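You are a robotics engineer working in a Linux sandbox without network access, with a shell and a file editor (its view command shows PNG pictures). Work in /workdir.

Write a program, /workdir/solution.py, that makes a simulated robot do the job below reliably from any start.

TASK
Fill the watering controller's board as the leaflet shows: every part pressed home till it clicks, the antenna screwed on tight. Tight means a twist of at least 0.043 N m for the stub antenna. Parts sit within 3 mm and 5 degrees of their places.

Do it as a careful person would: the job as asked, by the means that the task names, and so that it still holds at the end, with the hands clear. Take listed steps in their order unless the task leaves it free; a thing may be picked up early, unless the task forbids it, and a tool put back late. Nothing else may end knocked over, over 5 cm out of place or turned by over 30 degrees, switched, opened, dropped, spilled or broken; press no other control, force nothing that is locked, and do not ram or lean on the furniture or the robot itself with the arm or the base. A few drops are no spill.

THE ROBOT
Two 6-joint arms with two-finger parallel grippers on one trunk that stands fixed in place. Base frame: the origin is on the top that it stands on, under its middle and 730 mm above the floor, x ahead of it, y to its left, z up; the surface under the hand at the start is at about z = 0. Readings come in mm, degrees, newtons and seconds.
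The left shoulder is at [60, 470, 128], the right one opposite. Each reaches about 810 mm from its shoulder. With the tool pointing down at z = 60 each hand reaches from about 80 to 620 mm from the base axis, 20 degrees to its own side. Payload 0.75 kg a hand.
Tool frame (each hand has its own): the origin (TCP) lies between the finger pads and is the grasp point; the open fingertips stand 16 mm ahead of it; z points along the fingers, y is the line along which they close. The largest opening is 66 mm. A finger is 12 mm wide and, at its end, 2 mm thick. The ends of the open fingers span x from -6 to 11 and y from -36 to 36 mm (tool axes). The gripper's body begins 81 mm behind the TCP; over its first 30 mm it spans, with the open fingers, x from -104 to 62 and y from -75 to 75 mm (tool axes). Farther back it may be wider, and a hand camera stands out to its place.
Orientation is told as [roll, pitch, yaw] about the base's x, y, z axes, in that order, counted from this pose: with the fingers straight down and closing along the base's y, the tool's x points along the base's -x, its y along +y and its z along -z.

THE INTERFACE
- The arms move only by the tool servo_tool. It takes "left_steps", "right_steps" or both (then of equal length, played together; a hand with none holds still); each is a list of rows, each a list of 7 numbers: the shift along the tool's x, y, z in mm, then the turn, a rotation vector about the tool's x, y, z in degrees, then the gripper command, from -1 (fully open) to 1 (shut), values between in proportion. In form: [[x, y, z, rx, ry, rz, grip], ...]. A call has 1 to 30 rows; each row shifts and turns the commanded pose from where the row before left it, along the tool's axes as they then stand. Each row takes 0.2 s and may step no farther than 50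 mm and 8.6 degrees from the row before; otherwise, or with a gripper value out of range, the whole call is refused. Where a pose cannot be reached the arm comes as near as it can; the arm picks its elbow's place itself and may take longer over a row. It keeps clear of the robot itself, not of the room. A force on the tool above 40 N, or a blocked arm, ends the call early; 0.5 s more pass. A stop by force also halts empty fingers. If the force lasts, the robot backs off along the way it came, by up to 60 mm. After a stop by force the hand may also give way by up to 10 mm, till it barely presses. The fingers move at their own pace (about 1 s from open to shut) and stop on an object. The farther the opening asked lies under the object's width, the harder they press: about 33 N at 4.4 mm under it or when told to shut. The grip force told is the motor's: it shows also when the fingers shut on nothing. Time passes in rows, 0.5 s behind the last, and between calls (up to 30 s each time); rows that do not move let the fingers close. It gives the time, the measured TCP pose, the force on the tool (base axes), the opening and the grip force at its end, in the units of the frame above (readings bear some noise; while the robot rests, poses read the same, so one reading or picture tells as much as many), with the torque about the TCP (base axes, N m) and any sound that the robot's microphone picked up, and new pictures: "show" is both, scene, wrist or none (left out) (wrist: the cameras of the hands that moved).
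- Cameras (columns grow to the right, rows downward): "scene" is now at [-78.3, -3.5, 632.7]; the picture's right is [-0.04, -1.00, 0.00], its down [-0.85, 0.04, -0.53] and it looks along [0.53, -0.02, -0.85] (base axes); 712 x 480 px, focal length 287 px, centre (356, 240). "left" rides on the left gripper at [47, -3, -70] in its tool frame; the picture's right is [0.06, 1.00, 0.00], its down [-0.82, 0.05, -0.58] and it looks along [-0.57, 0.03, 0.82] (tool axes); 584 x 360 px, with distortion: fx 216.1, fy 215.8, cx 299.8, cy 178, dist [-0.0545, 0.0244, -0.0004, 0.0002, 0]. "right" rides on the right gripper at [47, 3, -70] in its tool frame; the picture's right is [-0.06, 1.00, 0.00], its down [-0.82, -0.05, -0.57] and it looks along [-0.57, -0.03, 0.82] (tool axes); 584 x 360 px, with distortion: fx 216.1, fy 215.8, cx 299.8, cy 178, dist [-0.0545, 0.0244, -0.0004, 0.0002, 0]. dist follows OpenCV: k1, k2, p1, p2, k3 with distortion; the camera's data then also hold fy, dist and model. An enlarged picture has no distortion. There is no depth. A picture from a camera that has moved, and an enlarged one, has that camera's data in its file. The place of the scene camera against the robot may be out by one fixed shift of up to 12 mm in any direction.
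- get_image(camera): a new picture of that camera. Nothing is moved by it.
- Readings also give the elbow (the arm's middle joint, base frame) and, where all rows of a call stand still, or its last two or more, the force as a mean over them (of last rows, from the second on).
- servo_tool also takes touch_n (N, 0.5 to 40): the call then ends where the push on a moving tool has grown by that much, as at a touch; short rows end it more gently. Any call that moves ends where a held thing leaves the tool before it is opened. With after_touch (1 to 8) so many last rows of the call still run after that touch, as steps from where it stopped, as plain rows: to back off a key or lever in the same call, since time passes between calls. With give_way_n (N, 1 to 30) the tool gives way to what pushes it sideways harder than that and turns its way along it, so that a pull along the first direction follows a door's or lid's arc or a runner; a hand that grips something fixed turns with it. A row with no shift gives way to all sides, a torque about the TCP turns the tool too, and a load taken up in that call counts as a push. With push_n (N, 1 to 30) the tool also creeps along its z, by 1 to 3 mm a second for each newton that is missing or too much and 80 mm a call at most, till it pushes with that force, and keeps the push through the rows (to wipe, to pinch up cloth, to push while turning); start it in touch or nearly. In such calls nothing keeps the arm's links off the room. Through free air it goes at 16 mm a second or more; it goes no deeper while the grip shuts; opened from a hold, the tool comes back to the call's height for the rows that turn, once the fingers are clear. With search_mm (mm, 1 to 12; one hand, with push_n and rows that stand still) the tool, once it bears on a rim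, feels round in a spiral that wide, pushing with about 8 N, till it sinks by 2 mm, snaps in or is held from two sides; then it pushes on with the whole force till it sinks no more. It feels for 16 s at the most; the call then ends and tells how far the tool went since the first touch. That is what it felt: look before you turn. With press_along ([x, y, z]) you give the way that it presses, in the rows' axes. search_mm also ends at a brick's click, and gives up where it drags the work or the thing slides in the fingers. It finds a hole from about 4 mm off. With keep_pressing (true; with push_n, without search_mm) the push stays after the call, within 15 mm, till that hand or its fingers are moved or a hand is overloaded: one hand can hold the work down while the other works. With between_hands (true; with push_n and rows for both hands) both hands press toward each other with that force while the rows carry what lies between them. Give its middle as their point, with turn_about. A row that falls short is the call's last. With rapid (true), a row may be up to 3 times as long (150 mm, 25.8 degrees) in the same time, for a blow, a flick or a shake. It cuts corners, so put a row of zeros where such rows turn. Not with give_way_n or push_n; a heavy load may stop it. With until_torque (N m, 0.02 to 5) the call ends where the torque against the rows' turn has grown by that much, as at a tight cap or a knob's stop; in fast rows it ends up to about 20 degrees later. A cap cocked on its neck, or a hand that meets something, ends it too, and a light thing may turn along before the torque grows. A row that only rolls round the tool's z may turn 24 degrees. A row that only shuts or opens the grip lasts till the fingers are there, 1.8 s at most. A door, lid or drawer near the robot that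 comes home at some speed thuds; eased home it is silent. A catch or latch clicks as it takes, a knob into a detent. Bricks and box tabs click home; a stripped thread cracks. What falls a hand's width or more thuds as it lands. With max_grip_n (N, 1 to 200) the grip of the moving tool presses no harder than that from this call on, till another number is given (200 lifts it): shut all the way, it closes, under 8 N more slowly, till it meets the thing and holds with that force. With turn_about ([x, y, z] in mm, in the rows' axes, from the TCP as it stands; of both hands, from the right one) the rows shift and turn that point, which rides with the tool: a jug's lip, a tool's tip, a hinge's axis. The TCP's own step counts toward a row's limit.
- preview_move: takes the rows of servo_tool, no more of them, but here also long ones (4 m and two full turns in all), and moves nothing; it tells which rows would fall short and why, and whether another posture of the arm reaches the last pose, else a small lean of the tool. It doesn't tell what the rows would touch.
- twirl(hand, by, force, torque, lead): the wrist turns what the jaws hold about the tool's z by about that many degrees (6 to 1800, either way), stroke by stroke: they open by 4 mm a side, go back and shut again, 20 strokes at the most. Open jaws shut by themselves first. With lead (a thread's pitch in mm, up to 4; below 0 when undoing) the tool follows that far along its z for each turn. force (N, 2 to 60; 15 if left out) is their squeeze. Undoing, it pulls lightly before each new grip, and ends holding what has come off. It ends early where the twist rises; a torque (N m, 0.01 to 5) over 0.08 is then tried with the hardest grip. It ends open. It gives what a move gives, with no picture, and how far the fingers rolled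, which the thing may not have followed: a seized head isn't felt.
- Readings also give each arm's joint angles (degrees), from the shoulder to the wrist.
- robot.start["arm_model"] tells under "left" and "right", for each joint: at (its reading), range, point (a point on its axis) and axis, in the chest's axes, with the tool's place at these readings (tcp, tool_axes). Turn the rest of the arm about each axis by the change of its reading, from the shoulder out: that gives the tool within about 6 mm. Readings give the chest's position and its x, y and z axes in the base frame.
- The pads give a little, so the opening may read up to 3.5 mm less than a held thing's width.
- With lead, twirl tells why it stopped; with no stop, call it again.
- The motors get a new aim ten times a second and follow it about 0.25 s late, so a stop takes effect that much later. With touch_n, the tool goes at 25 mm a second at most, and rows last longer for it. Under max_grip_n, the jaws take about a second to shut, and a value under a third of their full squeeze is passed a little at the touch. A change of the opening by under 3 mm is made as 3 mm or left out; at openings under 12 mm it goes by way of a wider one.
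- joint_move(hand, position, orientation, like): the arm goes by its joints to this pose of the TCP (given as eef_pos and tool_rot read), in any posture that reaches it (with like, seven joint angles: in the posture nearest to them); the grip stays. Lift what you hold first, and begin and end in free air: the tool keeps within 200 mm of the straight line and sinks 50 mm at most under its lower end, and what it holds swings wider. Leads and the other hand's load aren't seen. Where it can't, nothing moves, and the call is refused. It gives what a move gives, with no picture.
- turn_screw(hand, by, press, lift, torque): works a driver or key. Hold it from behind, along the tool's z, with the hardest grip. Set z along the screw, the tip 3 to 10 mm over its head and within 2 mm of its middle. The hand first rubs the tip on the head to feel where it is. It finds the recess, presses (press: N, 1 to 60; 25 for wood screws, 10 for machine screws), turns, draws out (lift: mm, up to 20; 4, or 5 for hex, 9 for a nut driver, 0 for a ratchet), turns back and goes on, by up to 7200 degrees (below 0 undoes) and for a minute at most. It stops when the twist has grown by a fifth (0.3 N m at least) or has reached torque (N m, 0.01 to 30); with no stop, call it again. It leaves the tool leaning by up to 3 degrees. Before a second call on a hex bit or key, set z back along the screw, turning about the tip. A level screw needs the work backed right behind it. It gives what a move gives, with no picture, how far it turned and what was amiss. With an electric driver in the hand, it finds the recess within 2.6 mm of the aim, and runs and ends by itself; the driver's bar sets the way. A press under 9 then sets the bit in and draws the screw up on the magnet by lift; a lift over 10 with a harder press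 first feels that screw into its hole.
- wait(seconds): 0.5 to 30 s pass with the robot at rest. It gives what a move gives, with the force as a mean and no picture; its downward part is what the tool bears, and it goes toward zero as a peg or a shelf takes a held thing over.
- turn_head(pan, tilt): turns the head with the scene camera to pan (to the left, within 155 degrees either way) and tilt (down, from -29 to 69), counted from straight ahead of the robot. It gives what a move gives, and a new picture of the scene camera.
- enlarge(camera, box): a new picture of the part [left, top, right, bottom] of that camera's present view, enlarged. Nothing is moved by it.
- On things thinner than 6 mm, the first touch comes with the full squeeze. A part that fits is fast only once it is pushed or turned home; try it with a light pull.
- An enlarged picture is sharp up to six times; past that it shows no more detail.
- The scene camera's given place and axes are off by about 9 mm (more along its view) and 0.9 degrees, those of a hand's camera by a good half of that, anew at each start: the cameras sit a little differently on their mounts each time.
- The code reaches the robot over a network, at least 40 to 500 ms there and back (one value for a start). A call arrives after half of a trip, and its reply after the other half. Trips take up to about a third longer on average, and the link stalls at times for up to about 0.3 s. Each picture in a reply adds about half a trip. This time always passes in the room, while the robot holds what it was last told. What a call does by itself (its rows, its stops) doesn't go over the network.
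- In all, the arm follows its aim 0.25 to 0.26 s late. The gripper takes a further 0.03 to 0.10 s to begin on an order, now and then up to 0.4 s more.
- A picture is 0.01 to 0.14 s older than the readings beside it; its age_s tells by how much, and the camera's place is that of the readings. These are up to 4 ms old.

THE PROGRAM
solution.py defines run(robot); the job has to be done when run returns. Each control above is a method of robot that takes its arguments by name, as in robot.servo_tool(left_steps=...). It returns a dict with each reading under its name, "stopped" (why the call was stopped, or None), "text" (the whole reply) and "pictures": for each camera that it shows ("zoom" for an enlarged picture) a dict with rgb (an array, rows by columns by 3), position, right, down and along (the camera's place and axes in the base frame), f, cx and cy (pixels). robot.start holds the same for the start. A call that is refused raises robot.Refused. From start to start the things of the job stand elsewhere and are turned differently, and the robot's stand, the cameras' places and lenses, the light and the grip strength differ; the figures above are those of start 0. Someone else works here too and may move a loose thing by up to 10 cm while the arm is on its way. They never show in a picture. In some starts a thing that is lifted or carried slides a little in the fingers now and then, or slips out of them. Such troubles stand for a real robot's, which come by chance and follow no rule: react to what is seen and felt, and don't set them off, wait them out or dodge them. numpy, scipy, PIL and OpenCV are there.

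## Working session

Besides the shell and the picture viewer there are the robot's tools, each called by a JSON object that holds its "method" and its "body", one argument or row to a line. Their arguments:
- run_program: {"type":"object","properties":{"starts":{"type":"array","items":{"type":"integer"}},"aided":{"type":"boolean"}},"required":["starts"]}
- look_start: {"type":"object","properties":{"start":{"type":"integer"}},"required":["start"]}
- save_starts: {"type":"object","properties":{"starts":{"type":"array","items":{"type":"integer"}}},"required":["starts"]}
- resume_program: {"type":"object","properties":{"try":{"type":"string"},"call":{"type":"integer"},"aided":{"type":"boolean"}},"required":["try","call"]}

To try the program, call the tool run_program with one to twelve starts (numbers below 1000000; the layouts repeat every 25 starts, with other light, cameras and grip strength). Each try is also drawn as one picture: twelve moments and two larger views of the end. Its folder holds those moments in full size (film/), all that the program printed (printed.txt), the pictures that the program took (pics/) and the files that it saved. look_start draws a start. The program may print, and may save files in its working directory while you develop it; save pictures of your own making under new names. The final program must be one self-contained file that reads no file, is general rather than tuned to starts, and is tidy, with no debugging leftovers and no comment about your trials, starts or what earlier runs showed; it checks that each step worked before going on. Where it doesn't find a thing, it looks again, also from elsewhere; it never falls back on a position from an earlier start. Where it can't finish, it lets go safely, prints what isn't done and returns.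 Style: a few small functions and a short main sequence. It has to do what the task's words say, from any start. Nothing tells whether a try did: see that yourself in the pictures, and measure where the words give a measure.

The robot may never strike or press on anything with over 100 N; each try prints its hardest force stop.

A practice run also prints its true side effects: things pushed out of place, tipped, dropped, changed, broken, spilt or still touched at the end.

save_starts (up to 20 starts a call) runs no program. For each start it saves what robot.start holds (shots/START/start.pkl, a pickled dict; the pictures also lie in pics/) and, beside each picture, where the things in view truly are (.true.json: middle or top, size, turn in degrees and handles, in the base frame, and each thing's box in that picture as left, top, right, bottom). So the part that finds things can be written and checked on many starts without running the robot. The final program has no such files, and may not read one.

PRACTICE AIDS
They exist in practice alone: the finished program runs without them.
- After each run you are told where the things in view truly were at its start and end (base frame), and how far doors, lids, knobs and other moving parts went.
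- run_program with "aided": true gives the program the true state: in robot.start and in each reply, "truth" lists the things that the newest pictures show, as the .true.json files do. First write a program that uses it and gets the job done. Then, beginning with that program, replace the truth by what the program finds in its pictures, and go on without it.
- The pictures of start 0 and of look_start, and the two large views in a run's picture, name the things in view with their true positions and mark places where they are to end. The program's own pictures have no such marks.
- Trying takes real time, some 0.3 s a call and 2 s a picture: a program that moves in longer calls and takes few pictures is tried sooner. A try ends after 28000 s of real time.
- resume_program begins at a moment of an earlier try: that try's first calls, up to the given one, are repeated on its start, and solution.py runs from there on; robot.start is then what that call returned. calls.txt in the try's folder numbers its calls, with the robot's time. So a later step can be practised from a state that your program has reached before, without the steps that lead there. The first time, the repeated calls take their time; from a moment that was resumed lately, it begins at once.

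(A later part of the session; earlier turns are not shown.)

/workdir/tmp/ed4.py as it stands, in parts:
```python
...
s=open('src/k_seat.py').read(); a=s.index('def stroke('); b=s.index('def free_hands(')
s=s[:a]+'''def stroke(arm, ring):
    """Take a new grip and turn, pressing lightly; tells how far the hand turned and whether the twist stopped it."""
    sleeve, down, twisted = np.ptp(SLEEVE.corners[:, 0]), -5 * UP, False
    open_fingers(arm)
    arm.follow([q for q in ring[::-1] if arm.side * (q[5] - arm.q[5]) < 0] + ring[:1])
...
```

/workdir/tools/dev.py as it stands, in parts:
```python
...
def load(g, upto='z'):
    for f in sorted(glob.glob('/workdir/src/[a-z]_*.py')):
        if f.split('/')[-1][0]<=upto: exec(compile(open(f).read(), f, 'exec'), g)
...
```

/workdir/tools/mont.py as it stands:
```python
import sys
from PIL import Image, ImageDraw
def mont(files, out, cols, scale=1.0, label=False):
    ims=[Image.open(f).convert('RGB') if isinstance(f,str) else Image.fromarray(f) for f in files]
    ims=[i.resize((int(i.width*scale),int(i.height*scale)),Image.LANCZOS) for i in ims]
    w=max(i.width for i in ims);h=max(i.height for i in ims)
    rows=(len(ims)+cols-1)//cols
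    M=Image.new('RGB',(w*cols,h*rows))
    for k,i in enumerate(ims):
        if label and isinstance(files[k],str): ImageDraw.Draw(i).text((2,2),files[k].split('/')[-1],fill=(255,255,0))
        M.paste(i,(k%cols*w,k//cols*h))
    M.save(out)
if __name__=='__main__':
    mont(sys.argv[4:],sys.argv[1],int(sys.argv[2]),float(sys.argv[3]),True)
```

```bash
cd /workdir; ls runs | grep 027; ls runs/027_start100 runs/027_start100/film; cmp solution.py tmp/final_027.py && echo same
```

```text
027_start100
027_start107
027_start109
027_start110
027_start119
027_start121
027_start123
027_start137
027_start93
027_start95
027_start97
027_start99
runs/027_start100:
calls.txt
film
film.png
pics
printed.txt
solution.py

runs/027_start100/film:
00_0s.png
01_33s.png
02_61s.png
03_137s.png
04_202s.png
05_288s.png
06_347s.png
07_510s.png
08_714s.png
09_879s.png
10_1026s.png
11_1152s.png
same
```

View /workdir/runs/027_start100/film.png

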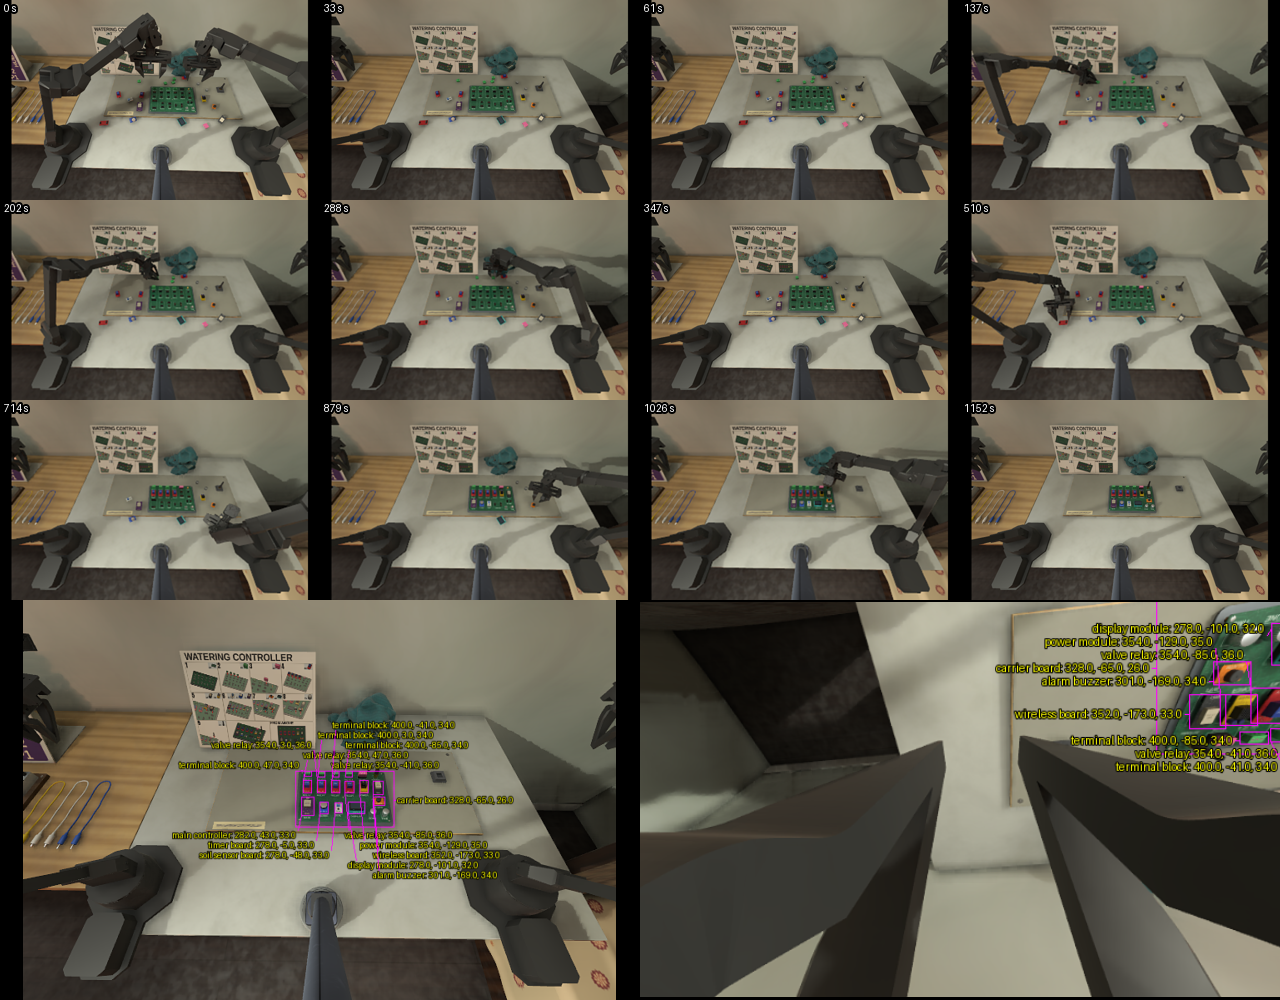

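```bash
cd /workdir; cat runs/027_start100/printed.txt; ls runs/027_start100/pics | tail -20; ls runs/027_start100/pics | wc -l; tail -30 runs/027_start100/calls.txt | cut -c1-200
```

```text
591_zoom.json
591_zoom.png
593_zoom.json
593_zoom.png
603_zoom.json
603_zoom.png
609_zoom.json
609_zoom.png
611_zoom.json
611_zoom.png
613_zoom.json
613_zoom.png
624_zoom.json
624_zoom.png
630_zoom.json
630_zoom.png
632_zoom.json
632_zoom.png
634_zoom.json
634_zoom.png
296
626 1099.8 s servo_tool
627 1102.6 s servo_tool
628 1103.6 s servo_tool
629 1104.6 s servo_tool
630 1111.2 s servo_tool
631 1114.2 s servo_tool
632 1115.2 s servo_tool
633 1116.2 s servo_tool
634 1117.1 s servo_tool
635 1121.1 s servo_tool
636 1122.1 s servo_tool
637 1123.1 s servo_tool
638 1126.9 s servo_tool
639 1128.0 s servo_tool
640 1129.0 s servo_tool
641 1130.0 s servo_tool
642 1131.5 s servo_tool
643 1132.5 s servo_tool
644 1133.5 s servo_tool
645 1135.3 s servo_tool
646 1136.3 s servo_tool
647 1137.7 s servo_tool
648 1138.7 s servo_tool
649 1140.2 s servo_tool
650 1141.2 s servo_tool
651 1142.2 s servo_tool
652 1143.6 s servo_tool
653 1144.7 s servo_tool
654 1145.6 s joint_move
655 1151.8 s servo_tool
```

```bash
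cd /workdir; ls runs/027_start100/pics | grep png | tr '\n' ' '; python - <<'E'
import json,glob
from PIL import Image
for f in sorted(glob.glob('runs/027_start100/pics/*.png'))[-22:]:
    j=json.load(open(f[:-4]+'.json'))
    print(f[-12:], Image.open(f).size, {k:j[k] for k in j if k in('position','f','camera')})
E
```

```text
000_left.png 000_right.png 000_scene.png 003_scene.png 004_scene.png 005_zoom.png 007_zoom.png 008_zoom.png 010_zoom.png 013_zoom.png 015_zoom.png 017_zoom.png 020_zoom.png 022_zoom.png 025_scene.png 026_zoom.png 028_zoom.png 029_zoom.png 031_zoom.png 032_zoom.png 035_zoom.png 036_zoom.png 038_zoom.png 040_zoom.png 043_zoom.png 046_zoom.png 049_scene.png 050_zoom.png 051_scene.png 052_zoom.png 053_zoom.png 054_zoom.png 055_zoom.png 056_zoom.png 057_zoom.png 058_zoom.png 059_zoom.png 060_zoom.png 061_zoom.png 064_zoom.png 074_zoom.png 077_zoom.png 088_zoom.png 095_zoom.png 097_zoom.png 100_zoom.png 116_zoom.png 118_zoom.png 122_zoom.png 131_zoom.png 138_zoom.png 140_zoom.png 149_zoom.png 155_zoom.png 159_zoom.png 161_zoom.png 173_zoom.png 180_zoom.png 182_zoom.png 191_zoom.png 197_zoom.png 201_zoom.png 203_zoom.png 215_scene.png 216_zoom.png 217_zoom.png 218_zoom.png 219_zoom.png 220_zoom.png 221_zoom.png 222_zoom.png 223_zoom.png 224_zoom.png 225_zoom.png 229_zoom.png 236_zoom.png 240_zoom.png 248_zoom.png 254_zoom.png 258_zoom.png 260_zoom.png 271_zoom.png 278_zoom.png 280_zoom.png 282_zoom.png 295_zoom.png 302_zoom.png 304_zoom.png 313_zoom.png 319_zoom.png 321_zoom.png 329_zoom.png 336_zoom.png 339_zoom.png 341_zoom.png 354_zoom.png 360_zoom.png 362_zoom.png 364_zoom.png 379_zoom.png 385_zoom.png 387_zoom.png 389_zoom.png 402_zoom.png 411_zoom.png 413_zoom.png 415_zoom.png 428_zoom.png 431_zoom.png 437_zoom.png 439_zoom.png 441_zoom.png 453_zoom.png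 459_zoom.png 461_zoom.png 463_zoom.png 475_zoom.png 482_zoom.png 484_zoom.png 486_zoom.png 497_zoom.png 503_zoom.png 505_zoom.png 507_zoom.png 518_zoom.png 524_zoom.png 526_zoom.png 528_zoom.png 540_zoom.png 546_zoom.png 548_zoom.png 550_zoom.png 561_zoom.png 568_zoom.png 570_zoom.png 572_zoom.png 583_zoom.png 589_zoom.png 591_zoom.png 593_zoom.png 603_zoom.png 609_zoom.png 611_zoom.png 613_zoom.png 624_zoom.png 630_zoom.png 632_zoom.png 634_zoom.png 526_zoom.png (584, 359) {'position': [327.6, 46.8, 157.1], 'f': 407.2}
528_zoom.png (584, 359) {'position': [329.3, 45.3, 143.1], 'f': 407.2}
540_zoom.png (584, 359) {'position': [242.1, -301.5, 146.4], 'f': 483.7}
546_zoom.png (584, 359) {'position': [241.8, -301.5, 146.9], 'f': 406.6}
548_zoom.png (584, 359) {'position': [306.8, -217.1, 153.1], 'f': 406.6}
550_zoom.png (584, 359) {'position': [305.9, -216.5, 139.3], 'f': 406.6}
561_zoom.png (584, 359) {'position': [222.2, -96.8, 135.1], 'f': 484.2}
568_zoom.png (584, 359) {'position': [220.5, -93.3, 132.6], 'f': 406.6}
570_zoom.png (584, 359) {'position': [284.7, -149.8, 152.5], 'f': 406.6}
572_zoom.png (584, 359) {'position': [283.1, -148.0, 137.4], 'f': 406.6}
583_zoom.png (584, 359) {'position': [498.9, -269.2, 137.0], 'f': 484.9}
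589_zoom.png (584, 359) {'position': [498.0, -268.9, 136.7], 'f': 406.6}
591_zoom.png (584, 359) {'position': [242.8, -189.5, 155.3], 'f': 406.6}
593_zoom.png (584, 359) {'position': [242.5, -189.5, 141.0], 'f': 406.6}
603_zoom.png (584, 359) {'position': [407.9, -340.3, 139.8], 'f': 484.4}
609_zoom.png (584, 359) {'position': [409.5, -339.4, 137.5], 'f': 406.6}
611_zoom.png (584, 359) {'position': [263.7, -231.6, 154.6], 'f': 406.6}
613_zoom.png (584, 359) {'position': [263.8, -231.1, 140.2], 'f': 406.6}
624_zoom.png (584, 359) {'position': [370.0, -381.9, 158.3], 'f': 484.7}
630_zoom.png (584, 359) {'position': [370.9, -385.1, 158.3], 'f': 406.6}
632_zoom.png (584, 359) {'position': [404.6, -131.9, 163.6], 'f': 406.6}
634_zoom.png (584, 359) {'position': [405.0, -132.7, 150.5], 'f': 406.6}
```

```bash
cd /workdir; grep -n "terminal" solution.py | head -30; sed -n 1,30p solution.py
```

```text
260:    'terminal block': block((20, 12), (18, 9, 8), 'green', 'green', [(x, 72) for x in COLUMNS], (23.6, 14.6),
"""Fill the watering controller's board in the leaflet's order.

Every thing is described by a few convex solids. Pictures are fitted to these shapes,
which gives each pose against the camera; grips and moves are planned on the same
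shapes. Lengths are in mm, poses are 4 x 4 matrices, and a_b is the pose of b in a.
"""
import contextlib
import functools
import itertools
import re
from dataclasses import dataclass, field, replace

import cv2
import numpy as np
from numpy.linalg import inv, norm
from scipy.optimize import least_squares
from scipy.spatial import ConvexHull
from scipy.spatial.transform import Rotation


# ---------------------------------------------------------------- poses

UP = np.array([0, 0, 1.0])


def pose(at=(0, 0, 0), turn=np.eye(3)):
    T = np.eye(4)
    T[:3, :3], T[:3, 3] = turn, at
    return T
```

```bash
cd /workdir; python tools/mont.py tmp/m100.png 2 1.3 runs/027_start100/pics/{632,568,216,215}_*.png; sed -n 215,300p solution.py
```

```text
    upright: int = 50  # how far the hand may lean against it while pressing it home

    def __post_init__(self):
        self.handle, self.corners = self.holds[0], np.vstack([s.corners for s in self.solids])
        self.middle = (self.corners.min(0) + self.corners.max(0)) / 2
        self.radius = norm(self.corners - self.middle, axis=1).max()
        self.skin = edge_points(self.solids, 4)
        self.swivels = len(self.handle.corners) == len(KNOB.corners) and not self.round  # held by a round piece
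        self.bulk = [s for s in self.solids if np.ptp(s.corners[:, :2], axis=0).min() > 0.5]  # without side markings
        self.rests = resting_poses(self.solids)
        if self.round:
            self.rests = list({round(T[2, 2], 1): (squared(T), margin) for T, margin in self.rests}.values())


def module(size, colour, pins, seats, handle, *others):
    """A circuit board with a plug under each end; `pins` counts their columns, near end first."""
    plugs, sockets = [], []
    for side, count in zip((-1, 1), pins):
        out, length = side * (max(size) / 2 - 5.5), count * 2.54 + 0.3
        x, y, w, d = (0, out, length, 5.1) if size[1] > size[0] else (out, 0, 5.1, length)
        plugs.append(box(x, y, w, d, 0, PLUG, 'black'))
        sockets.append(box(x, y, w + 4.2, d + 4.2, 0, 8.2, 'black'))
    solids = [box(0, 0, *size, PLUG, DECK, colour, 1.5), handle, *others, *plugs]
    core = box(*handle.middle[:2] / 2, 4, 4, PLUG, max(s.corners[:, 2].max() for s in solids), colour)
    return Kind(solids, [handle, solids[0], core], seats, np.add(size, 1.6), sockets, colour)


def block(body, plug, colour, socket, seats, outline, *others):
    """A plain body on one plug. It can also be taken lengthwise, by its top and its plug's tip."""
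    handle, core = box(0, 0, *body, plug[2], 21, colour, 1.0), box(0, 0, *plug[:2], 0, 21, colour)
    return Kind([handle, box(0, 0, *plug[:2], 0, plug[2], colour), *others], [handle, core], seats, outline,
                [box(0, 0, plug[0] + 4.3, plug[1] + 4.3, 0, plug[2] + 0.2, socket)], colour, plug[2], turns=(0, 180))


def label(x, y, width, depth):
    return box(x, y, width, depth, DECK, DECK + 0.02, 'any', marked=False)


def lid(x, y, width, depth, top):
    return box(x, y, width, depth, top - 0.05, top + 0.02, 'bright', 1.2, marked=False)


COLUMNS = (-112, -68, -24, 20)
KNOB, SLEEVE = disc(0, 0, 18.2, 0, 16, 'ribbed'), disc(0, 0, 12.6, 13, 30, 'dark')
KINDS = {
    'terminal block': block((20, 12), (18, 9, 8), 'green', 'green', [(x, 72) for x in COLUMNS], (23.6, 14.6),
                            *(box(x, y, 3.5, 0.1, 10.6, 14.5, 'dark') for x in (-6, 0, 6) for y in (-6, 6)),
                            *(disc(x, 0, 4.2, 21, 21.05, 'steel', False) for x in (-6, 0, 6))),
    'fuse': block((26, 12), (24, 10, 9), 'pink', 'black', [(64, 72)], (29.6, 15.6)),
    'relay': module((26, 46), 'red', (3, 6), [(x, 26) for x in COLUMNS],
                    box(0, 2, 15.5, 19, DECK, 23.6, 'indigo'), label(0, -19, 19, 5)),
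    'wireless board': module((26, 48), 'gloss', (5, 2), [(108, 24)],
                             box(0, 4, 17, 22, DECK, 17.6, 'steel', 1.2), lid(0, 4, 17, 22, 17.6),
                             label(0, -20, 14, 5)),
    'power module': module((24, 42), 'yellow', (7, 4), [(64, 26)], box(0, 1, 16, 16, DECK, 22.6, 'black'),
                           disc(-5, 15, 7, DECK, 19.4, 'blue'), disc(5, 15, 7, DECK, 19.4, 'blue')),
    'soil board': module((22, 34), 'light', (2, 5), [(-17, -50)], box(0, 6, 10, 10, DECK, 18.6, 'blue'),
                         box(0, -5.4, 5, 5, DECK, 10.8, 'black')),
    'clock board': module((26, 38), 'blue', (5, 3), [(-60, -50)], disc(0, 4, 23, DECK, 15.1, 'black'),
                          disc(0, 4, 20, 15.1, 17.5, 'any'), label(0, -15, 21, 5)),
    'main controller': module((34, 60), 'purple', (7, 10), [(-108, -46)],
                              box(0, 4, 20, 22, DECK, 17.6, 'steel', 1.2), lid(0, 4, 20, 22, 17.6),
                              box(0, 25, 9, 7.5, DECK, 12.8, 'grey', 1.2)),
    'alarm': module((32, 22), 'orange', (3, 2), [(104, -27)], disc(0, 2.5, 14.9, DECK, 18.4, 'screen'),
                    label(0, -7.5, 20, 4)),
    'display': module((46, 38), 'teal', (5, 9), [(36, -50)], box(0, 2.5, 40, 27, DECK, 16.2, 'screen')),
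    'knob': Kind([KNOB, disc(0, 0, 18.2, 16, 16.02, 'grey', False), disc(0, 0, 12, 16, 16.04, 'smooth', False),
                  disc(0, 0, 18.2, -0.02, 0, 'grey', False), disc(0, 0, 6.5, -0.04, 0, 'dark')],
                 [KNOB], [(82, -68), (118, -68)], (17.6, 17.6),
                 [box(0, 0, 13, 13, 0, 6.5, 'light'), disc(0, 0, 5.8, 6.5, 16.7, 'light')], 'ribbed', 9.2, 7.5, True,
                 (0, 90, 180, 270), 20),
    'antenna': Kind([disc(0, 0, 15.8, 0, 13, 'brass'), SLEEVE, disc(0, 0, 8.6, 30, 62, 'dark')], [SLEEVE], [(108, 73)],
                    (15.6, 15.6), [disc(0, 0, 9.4, 0, 7, 'brass', False), disc(0, 0, 6.3, 7, 14, 'brass', False)],
                    'black', 7, 7, True, (0, 90, 180, 270), 0),
}


def board_solids():
    """The empty carrier board; its frame lies on the green face, x right and y away from the robot."""
    solids = [box(0, 0, 270, 184, -1.6, 0, 'board', 4), box(0, 0, 286, 200, -11.6, -7.6, 'any', 10, False)]
    for kind in KINDS.values():
        w, d = kind.outline
        for x, y in kind.seats:
            solids += moved(kind.sockets, pose((x, y, 0)))
            for side in (-1, 1):
                solids += [box(x + side * w / 2, y, 0.02, d, 0, 0.01, 'line'),
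```

View /workdir/tmp/m100.png

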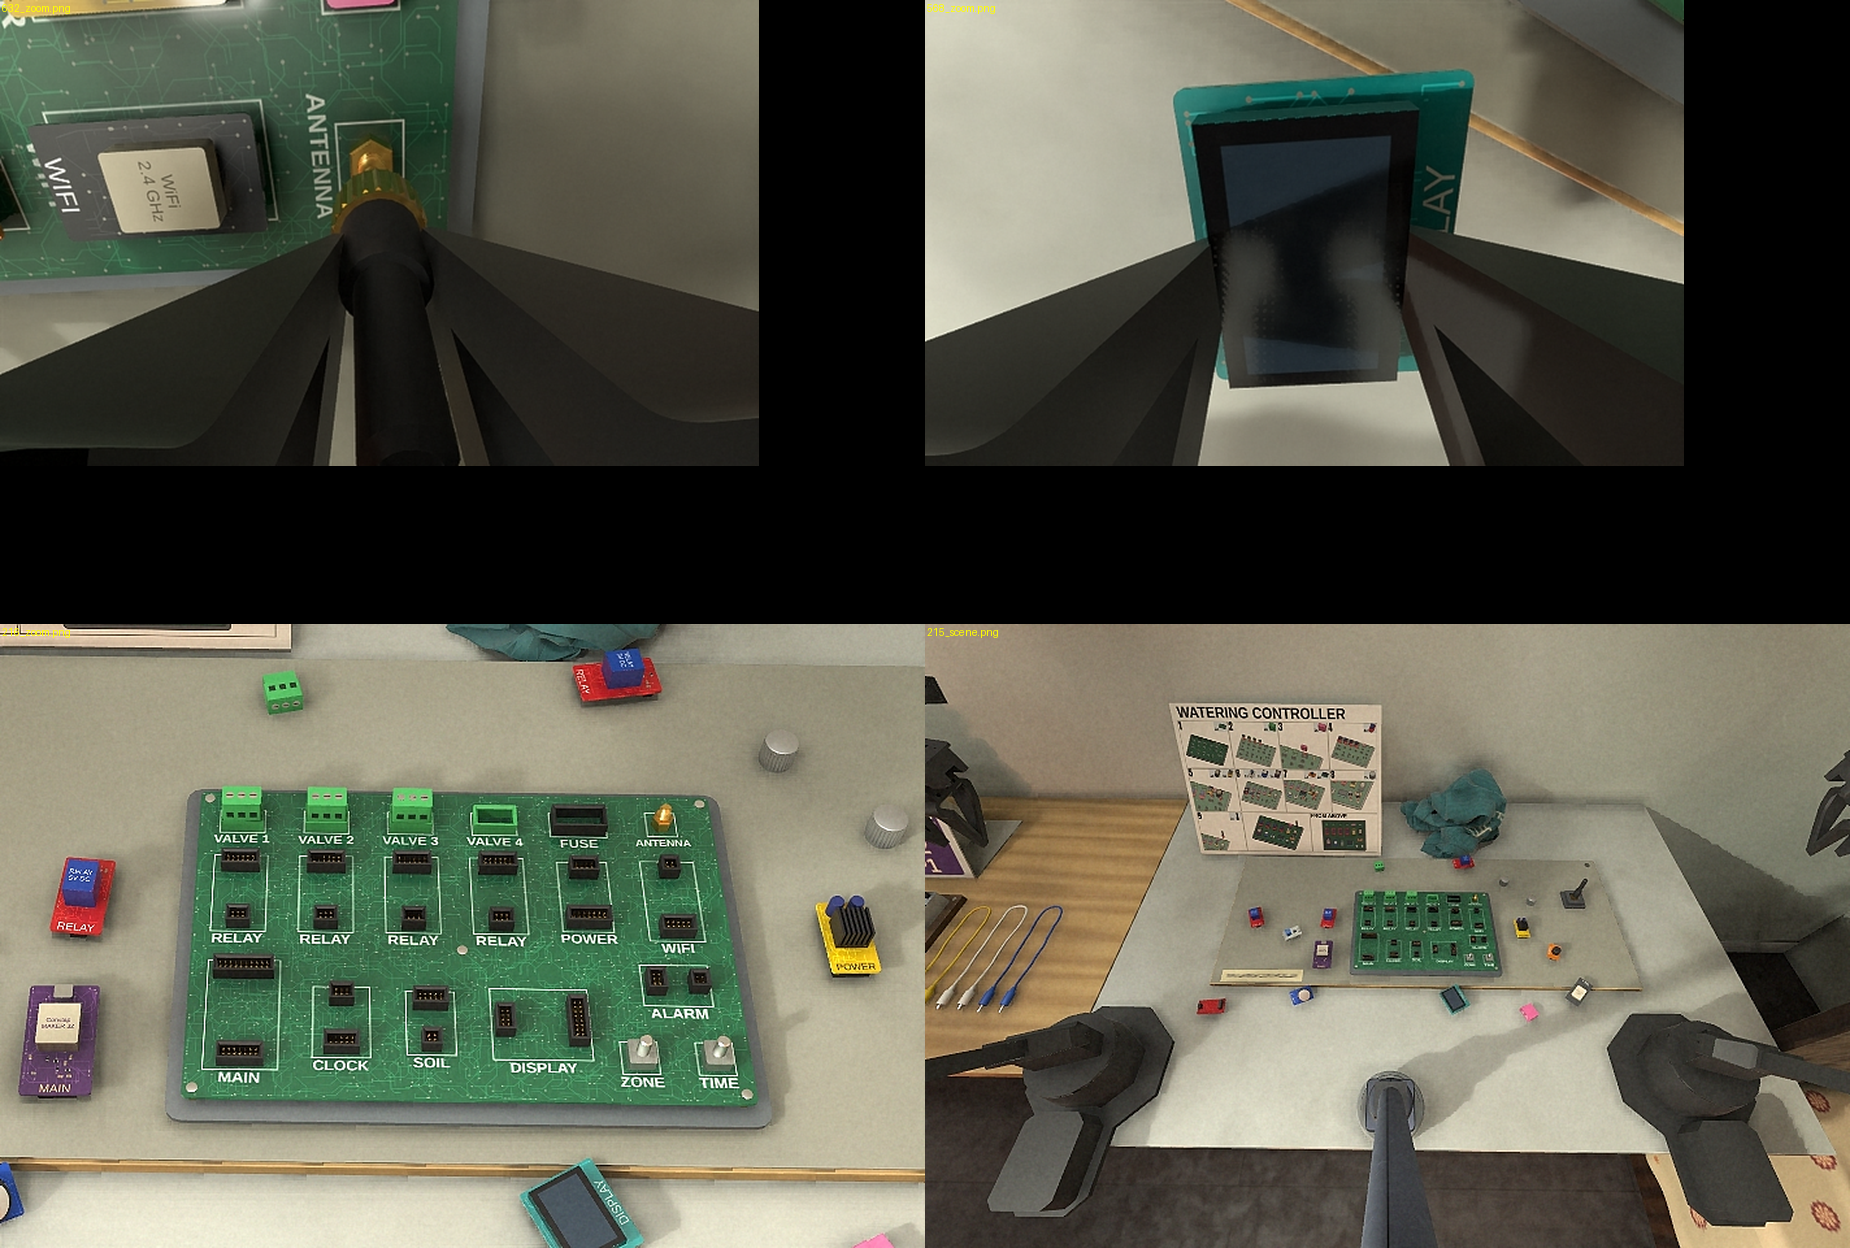

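```bash
cd /workdir; ls shots | tr '\n' ' '; python - <<'E'
import json,glob,collections
d=collections.defaultdict(list)
fs=sorted(glob.glob('shots/*/pics/*scene*.true.json'))
print(len(fs)); j=json.load(open(fs[0])); print(str(j)[:900])
for f in fs:
    j=json.load(open(f))
    L=j if isinstance(j,list) else j.get('things',j.get('truth'))
    for t in L:
        k=[x for x in t if 'turn' in x or 'yaw' in x]
        if k: d[t['name']].append(t[k[0]])
for n,v in d.items():
    try: print(n,len(v),min(v),max(v), sorted(v)[:60] if 'term' in n or 'carrier' in n else '')
    except Exception as e: print(n,v[:3])
E
```

```text
0 1 10 11 12 13 14 15 16 17 18 19 2 20 21 22 23 24 3 4 5 6 7 8 9 25
{'time_s': 0.0, 'things': [{'name': 'carrier board', 'centre': [329.0, -65.0, 26.0], 'size': [286.0, 200.0, 30.0], 'yaw': -90.0, 'tilt': 0, 'foot_top_z': [11.0, 41.0], 'box': [318, 198, 439, 269]}, {'name': 'valve relay', 'centre': [353.0, 127.0, 23.0], 'size': [26.0, 46.0, 24.0], 'yaw': -95.0, 'tilt': 0, 'foot_top_z': [11.0, 35.0], 'box': [294, 216, 306, 233]}, {'name': 'terminal block', 'centre': [470.0, 158.0, 17.0], 'size': [20.0, 12.0, 21.0], 'yaw': 10.0, 'tilt': 90, 'foot_top_z': [11.0, 23.0], 'box': [287, 186, 296, 194]}, {'name': 'valve relay', 'centre': [162.0, 316.0, 12.0], 'size': [26.0, 46.0, 24.0], 'yaw': 6.0, 'tilt': 180, 'foot_top_z': [0.0, 24.0], 'box': [198, 292, 221, 306]}, {'name': 'terminal block', 'centre': [458.0, -22.0, 17.0], 'size': [20.0, 12.0, 21.0], 'yaw': -71.0, 'tilt': 90, 'foot_top_z': [11.0, 23.0], 'box': [353, 187, 362, 197]}, {'name': 'valve relay', 'cen
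carrier board 25 -91.0 -90.0 [-91.0, -90.0, -90.0, -90.0, -90.0, -90.0, -90.0, -90.0, -90.0, -90.0, -90.0, -90.0, -90.0, -90.0, -90.0, -90.0, -90.0, -90.0, -90.0, -90.0, -90.0, -90.0, -90.0, -90.0, -90.0]
valve relay 100 -177.0 179.0 
terminal block 100 -178.0 178.0 [-178.0, -174.0, -174.0, -171.0, -170.0, -167.0, -166.0, -163.0, -159.0, -158.0, -155.0, -153.0, -151.0, -143.0, -141.0, -140.0, -139.0, -138.0, -135.0, -135.0, -130.0, -130.0, -128.0, -122.0, -122.0, -121.0, -120.0, -118.0, -114.0, -114.0, -82.0, -73.0, -71.0, -71.0, -46.0, -46.0, -36.0, -34.0, -27.0, -26.0, -22.0, -19.0, -16.0, -9.0, -1.0, -1.0, 1.0, 4.0, 10.0, 11.0, 13.0, 15.0, 16.0, 16.0, 23.0, 27.0, 29.0, 29.0, 32.0, 33.0]
power module 25 -172.0 166.0 
wireless board 25 -177.0 170.0 
main controller 25 -179.0 130.0 
timer board 25 -180.0 165.0 
soil sensor board 25 -116.0 170.0 
display module 25 -169.0 178.0 
alarm buzzer 25 -176.0 175.0 
```

```bash
cd /workdir; python tools/mont.py tmp/m100b.png 3 1.0 runs/027_start100/pics/{229,236,240,248,254,258,260,282,362}_zoom.png
```

```text
(no output)
```

View /workdir/tmp/m100b.png

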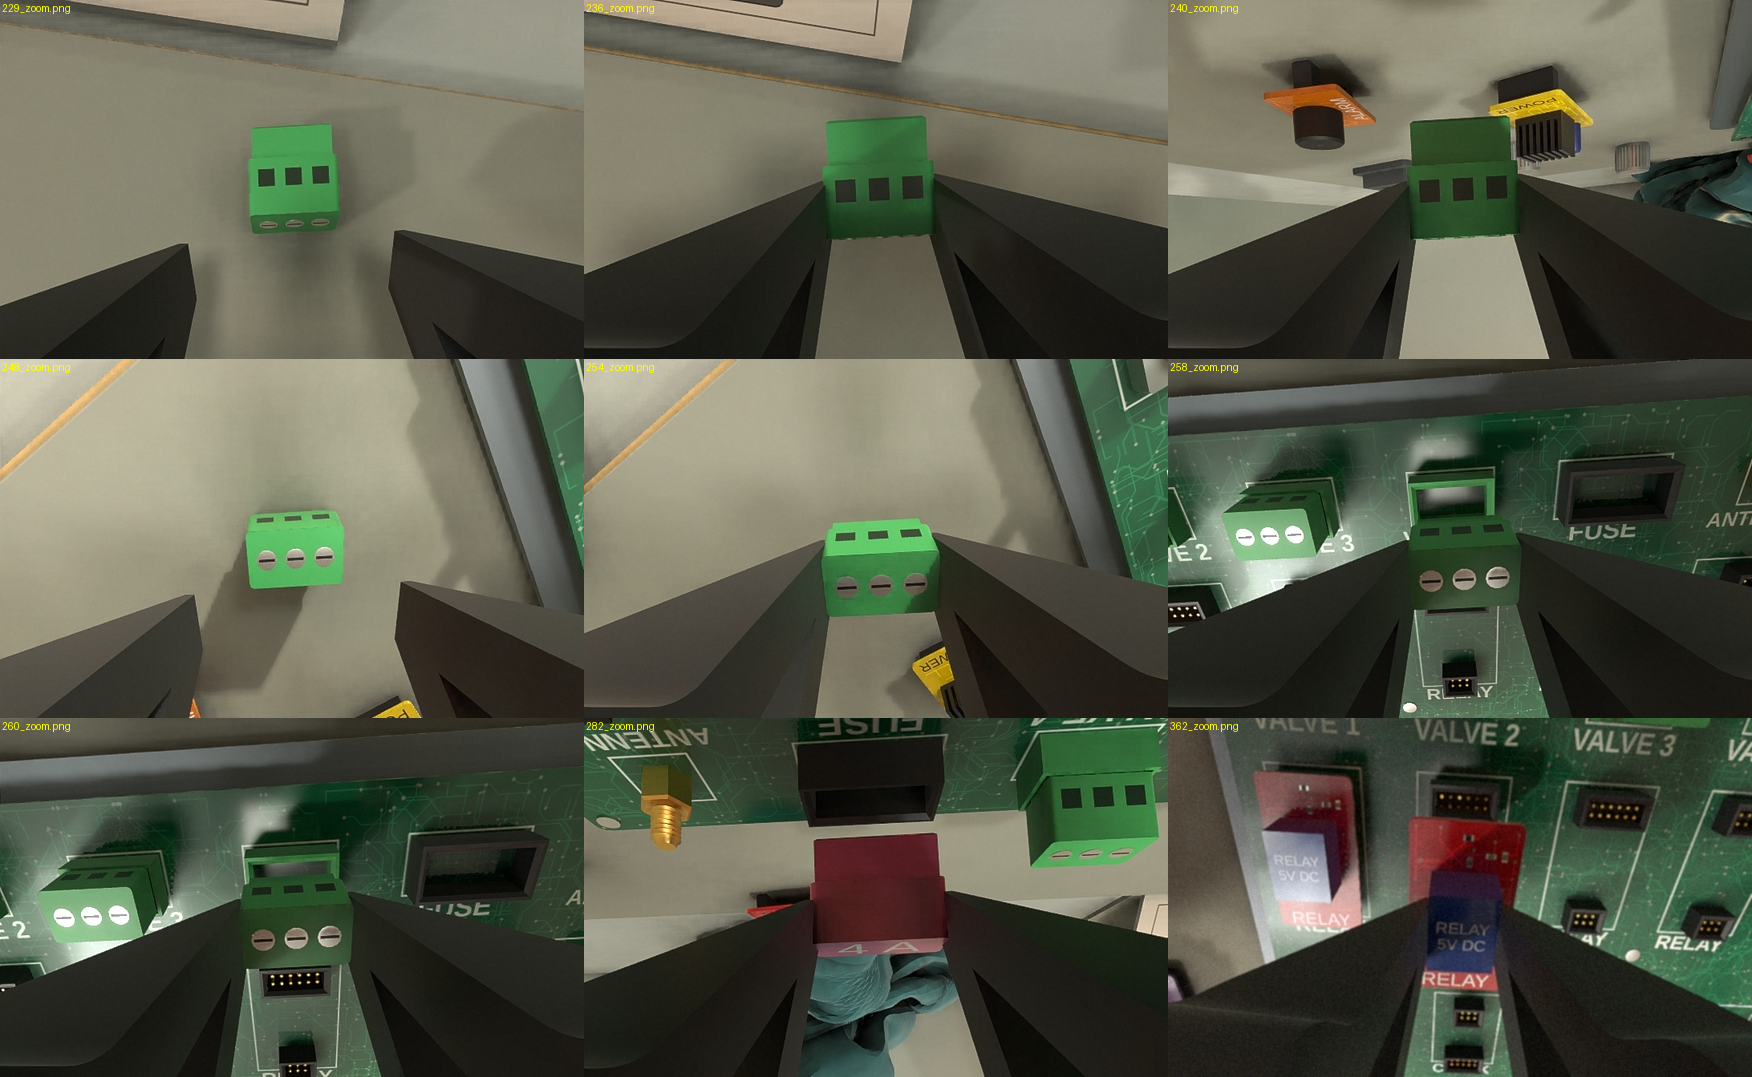

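```bash
cd /workdir; grep -n "click" solution.py; sed -n '/^def press_home/,/^def run/p' solution.py | head -220
```

```text
735:            self.sounds += re.findall('snap|click|pop|crack', heard)
741:        return self.sounds[-1:] in (['snap'], ['click'])
1822:    """Push straight down, harder step by step, till the part clicks."""
1830:        raise Trouble(f'the {arm.part.name} did not click')
def press_home(bench, arm, seat):
    """Push straight down, harder step by step, till the part clicks."""
    for force in range(10, 35, 4):
        aside, height = distances(bench, arm, seat)
        if arm.rig.latched or arm.reading('force')[2] > 33 or aside > 3.5 or height < -4.5:
            break
        with contextlib.suppress(Trouble):
            arm.push(-force * UP)
    if not arm.rig.latched:
        raise Trouble(f'the {arm.part.name} did not click')


def circuit(bench, arm, seat):
    """Postures that take the hand clockwise round the standing antenna, over the wrist's whole range."""
    height = distances(bench, arm, seat)[1] - 1
    arm.held = pose((TIP[0], 0, arm.held[2, 3]), DOWN)
    ring = [arm.joints(over(bench, arm, seat @ pose(turn=rot(turn * UP)), height * UP)) for turn in range(0, 360, 8)]
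    return sorted([q for q in ring if abs(q[5]) < 163], key=lambda q: arm.side * q[5])


def stroke(arm, ring):
    """Take a new grip and turn, pressing lightly; tells how far the hand turned and whether the twist stopped it."""
    sleeve, down, twisted = np.ptp(SLEEVE.corners[:, 0]), -5 * UP, False
    open_fingers(arm)
    arm.follow([q for q in ring[::-1] if arm.side * (q[5] - arm.q[5]) < 0] + ring[:1])
    arm.follow(ring[:1])
    arm.set_gap(0)
    if closed_on(arm, sleeve):
        arm.push(down)
        try:
            arm.follow([q + yielding(q, arm.side, arm.held[:3, 3], down) for q in ring[1:]], until_torque=1.6 * TIGHT)
        except Trouble as trouble:
            twisted = 'torque grew' in str(trouble) and closed_on(arm, sleeve)
    return abs(arm.q[5] - ring[0][5]), twisted


def screw_on(bench, arm, seat):
    """Turn the antenna down its thread, till the twist stops one stroke and the next two right away."""
    arm.push(-4 * UP)
    antenna, ring, total, stops = arm.part, circuit(bench, arm, seat), 0, 0
    for _ in range(12):
        with contextlib.suppress(Trouble):
            turned, twisted = stroke(arm, ring)
            total, stops = total + turned, stops + 1 if twisted and turned < 60 else int(twisted)
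        if stops >= 3 and total > 720:
            return
        if arm.reading('finger_gap') < 0.5:
            bench.lose(antenna, arm)
            raise Trouble('the antenna came off its stud')
    raise Failure('the antenna does not come tight')


def free_hands(bench):
    """Put down what is held, or note where it fell, and draw the hands back."""
    for arm in [arm for arm in bench.arms if arm.part or not arm.parked]:
        with contextlib.suppress(Trouble):
            arm.relax()
        if arm.part and arm.reading('finger_gap') > 0.5:
            arm.glide(shifted(arm.tool, 25 * UP), 8)
            bench.survey()
            put_aside(bench, arm)
            continue
        if arm.part:
            bench.lose(arm.part, arm)
        with contextlib.suppress(Trouble):
            let_go(arm)


def advance(bench, part, place):
    """Take the part and seat it at that place, or put it down for a better grip."""
    kind = part.kind
    move = approach(bench, part, [bench.board @ pose((*place, kind.sits), rot([0, 0, turn])) for turn in kind.turns])
    if move is None:
        if all(other.failures for other in bench.lying(part.name)):
            make_room(bench, part)
        raise Trouble(f'there is no way to take the {part.name}')
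    arm, seat = move.arm, inv(bench.board) @ move.target
    take(arm, part, move.grip)
    if not move.final:
        return put_down(bench, arm, move.target)
    arm.rig.sounds.clear()
    line_up(bench, arm, seat)
    enter(bench, arm, seat)
    (screw_on if part.name == 'antenna' else press_home)(bench, arm, seat)
    bench.loose.remove(part)
    bench.seated.append(Part(part.name, seat))
    let_go(arm)


def fill(bench, name, place):
    """Get a part of this kind seated at that place of the board, over a few mishaps."""
    before, mishaps, upset = len(bench.seated), 0, False
    for _ in range(20):
        part = None
        try:
            if upset:
                free_hands(bench)
            upset = False
            if len(bench.seated) == before:
                part = find(bench, name)
                advance(bench, part, place)
            if len(bench.seated) > before:
                return
        except Trouble as trouble:
            mishaps, upset = mishaps + 1, True
            if part:
                part.failures.append(part.attempt)
            if mishaps == 8:
                raise
    raise Trouble(f'the {name} could not be seated')


def run(robot):
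```

```bash
cd /workdir; python - <<'E'
import glob
from PIL import Image, ImageDraw
ims=[]
for d in sorted(glob.glob('runs/027_start*'), key=lambda s:int(s.split('start')[1])):
    f=sorted(glob.glob(d+'/film/11_*.png'))[0]
    im=Image.open(f).convert('RGB'); print(d, im.size, repr(open(d+'/printed.txt').read()))
    c=im.crop((270,140,540,300)).resize((675,400),Image.LANCZOS); ImageDraw.Draw(c).text((4,4),d[5:],fill='yellow'); ims.append(c)
M=Image.new('RGB',(675*3,400*4))
for i,c in enumerate(ims): M.paste(c,(675*(i%3),400*(i//3)))
M.save('tmp/ends027.png')
E
```

```text
runs/027_start93 (640, 400) ''
runs/027_start95 (640, 400) ''
runs/027_start97 (640, 400) ''
runs/027_start99 (640, 400) ''
runs/027_start100 (640, 400) ''
runs/027_start107 (640, 400) ''
runs/027_start109 (640, 400) ''
runs/027_start110 (640, 400) ''
runs/027_start119 (640, 400) ''
runs/027_start121 (640, 400) ''
runs/027_start123 (640, 400) ''
runs/027_start137 (640, 400) ''
```

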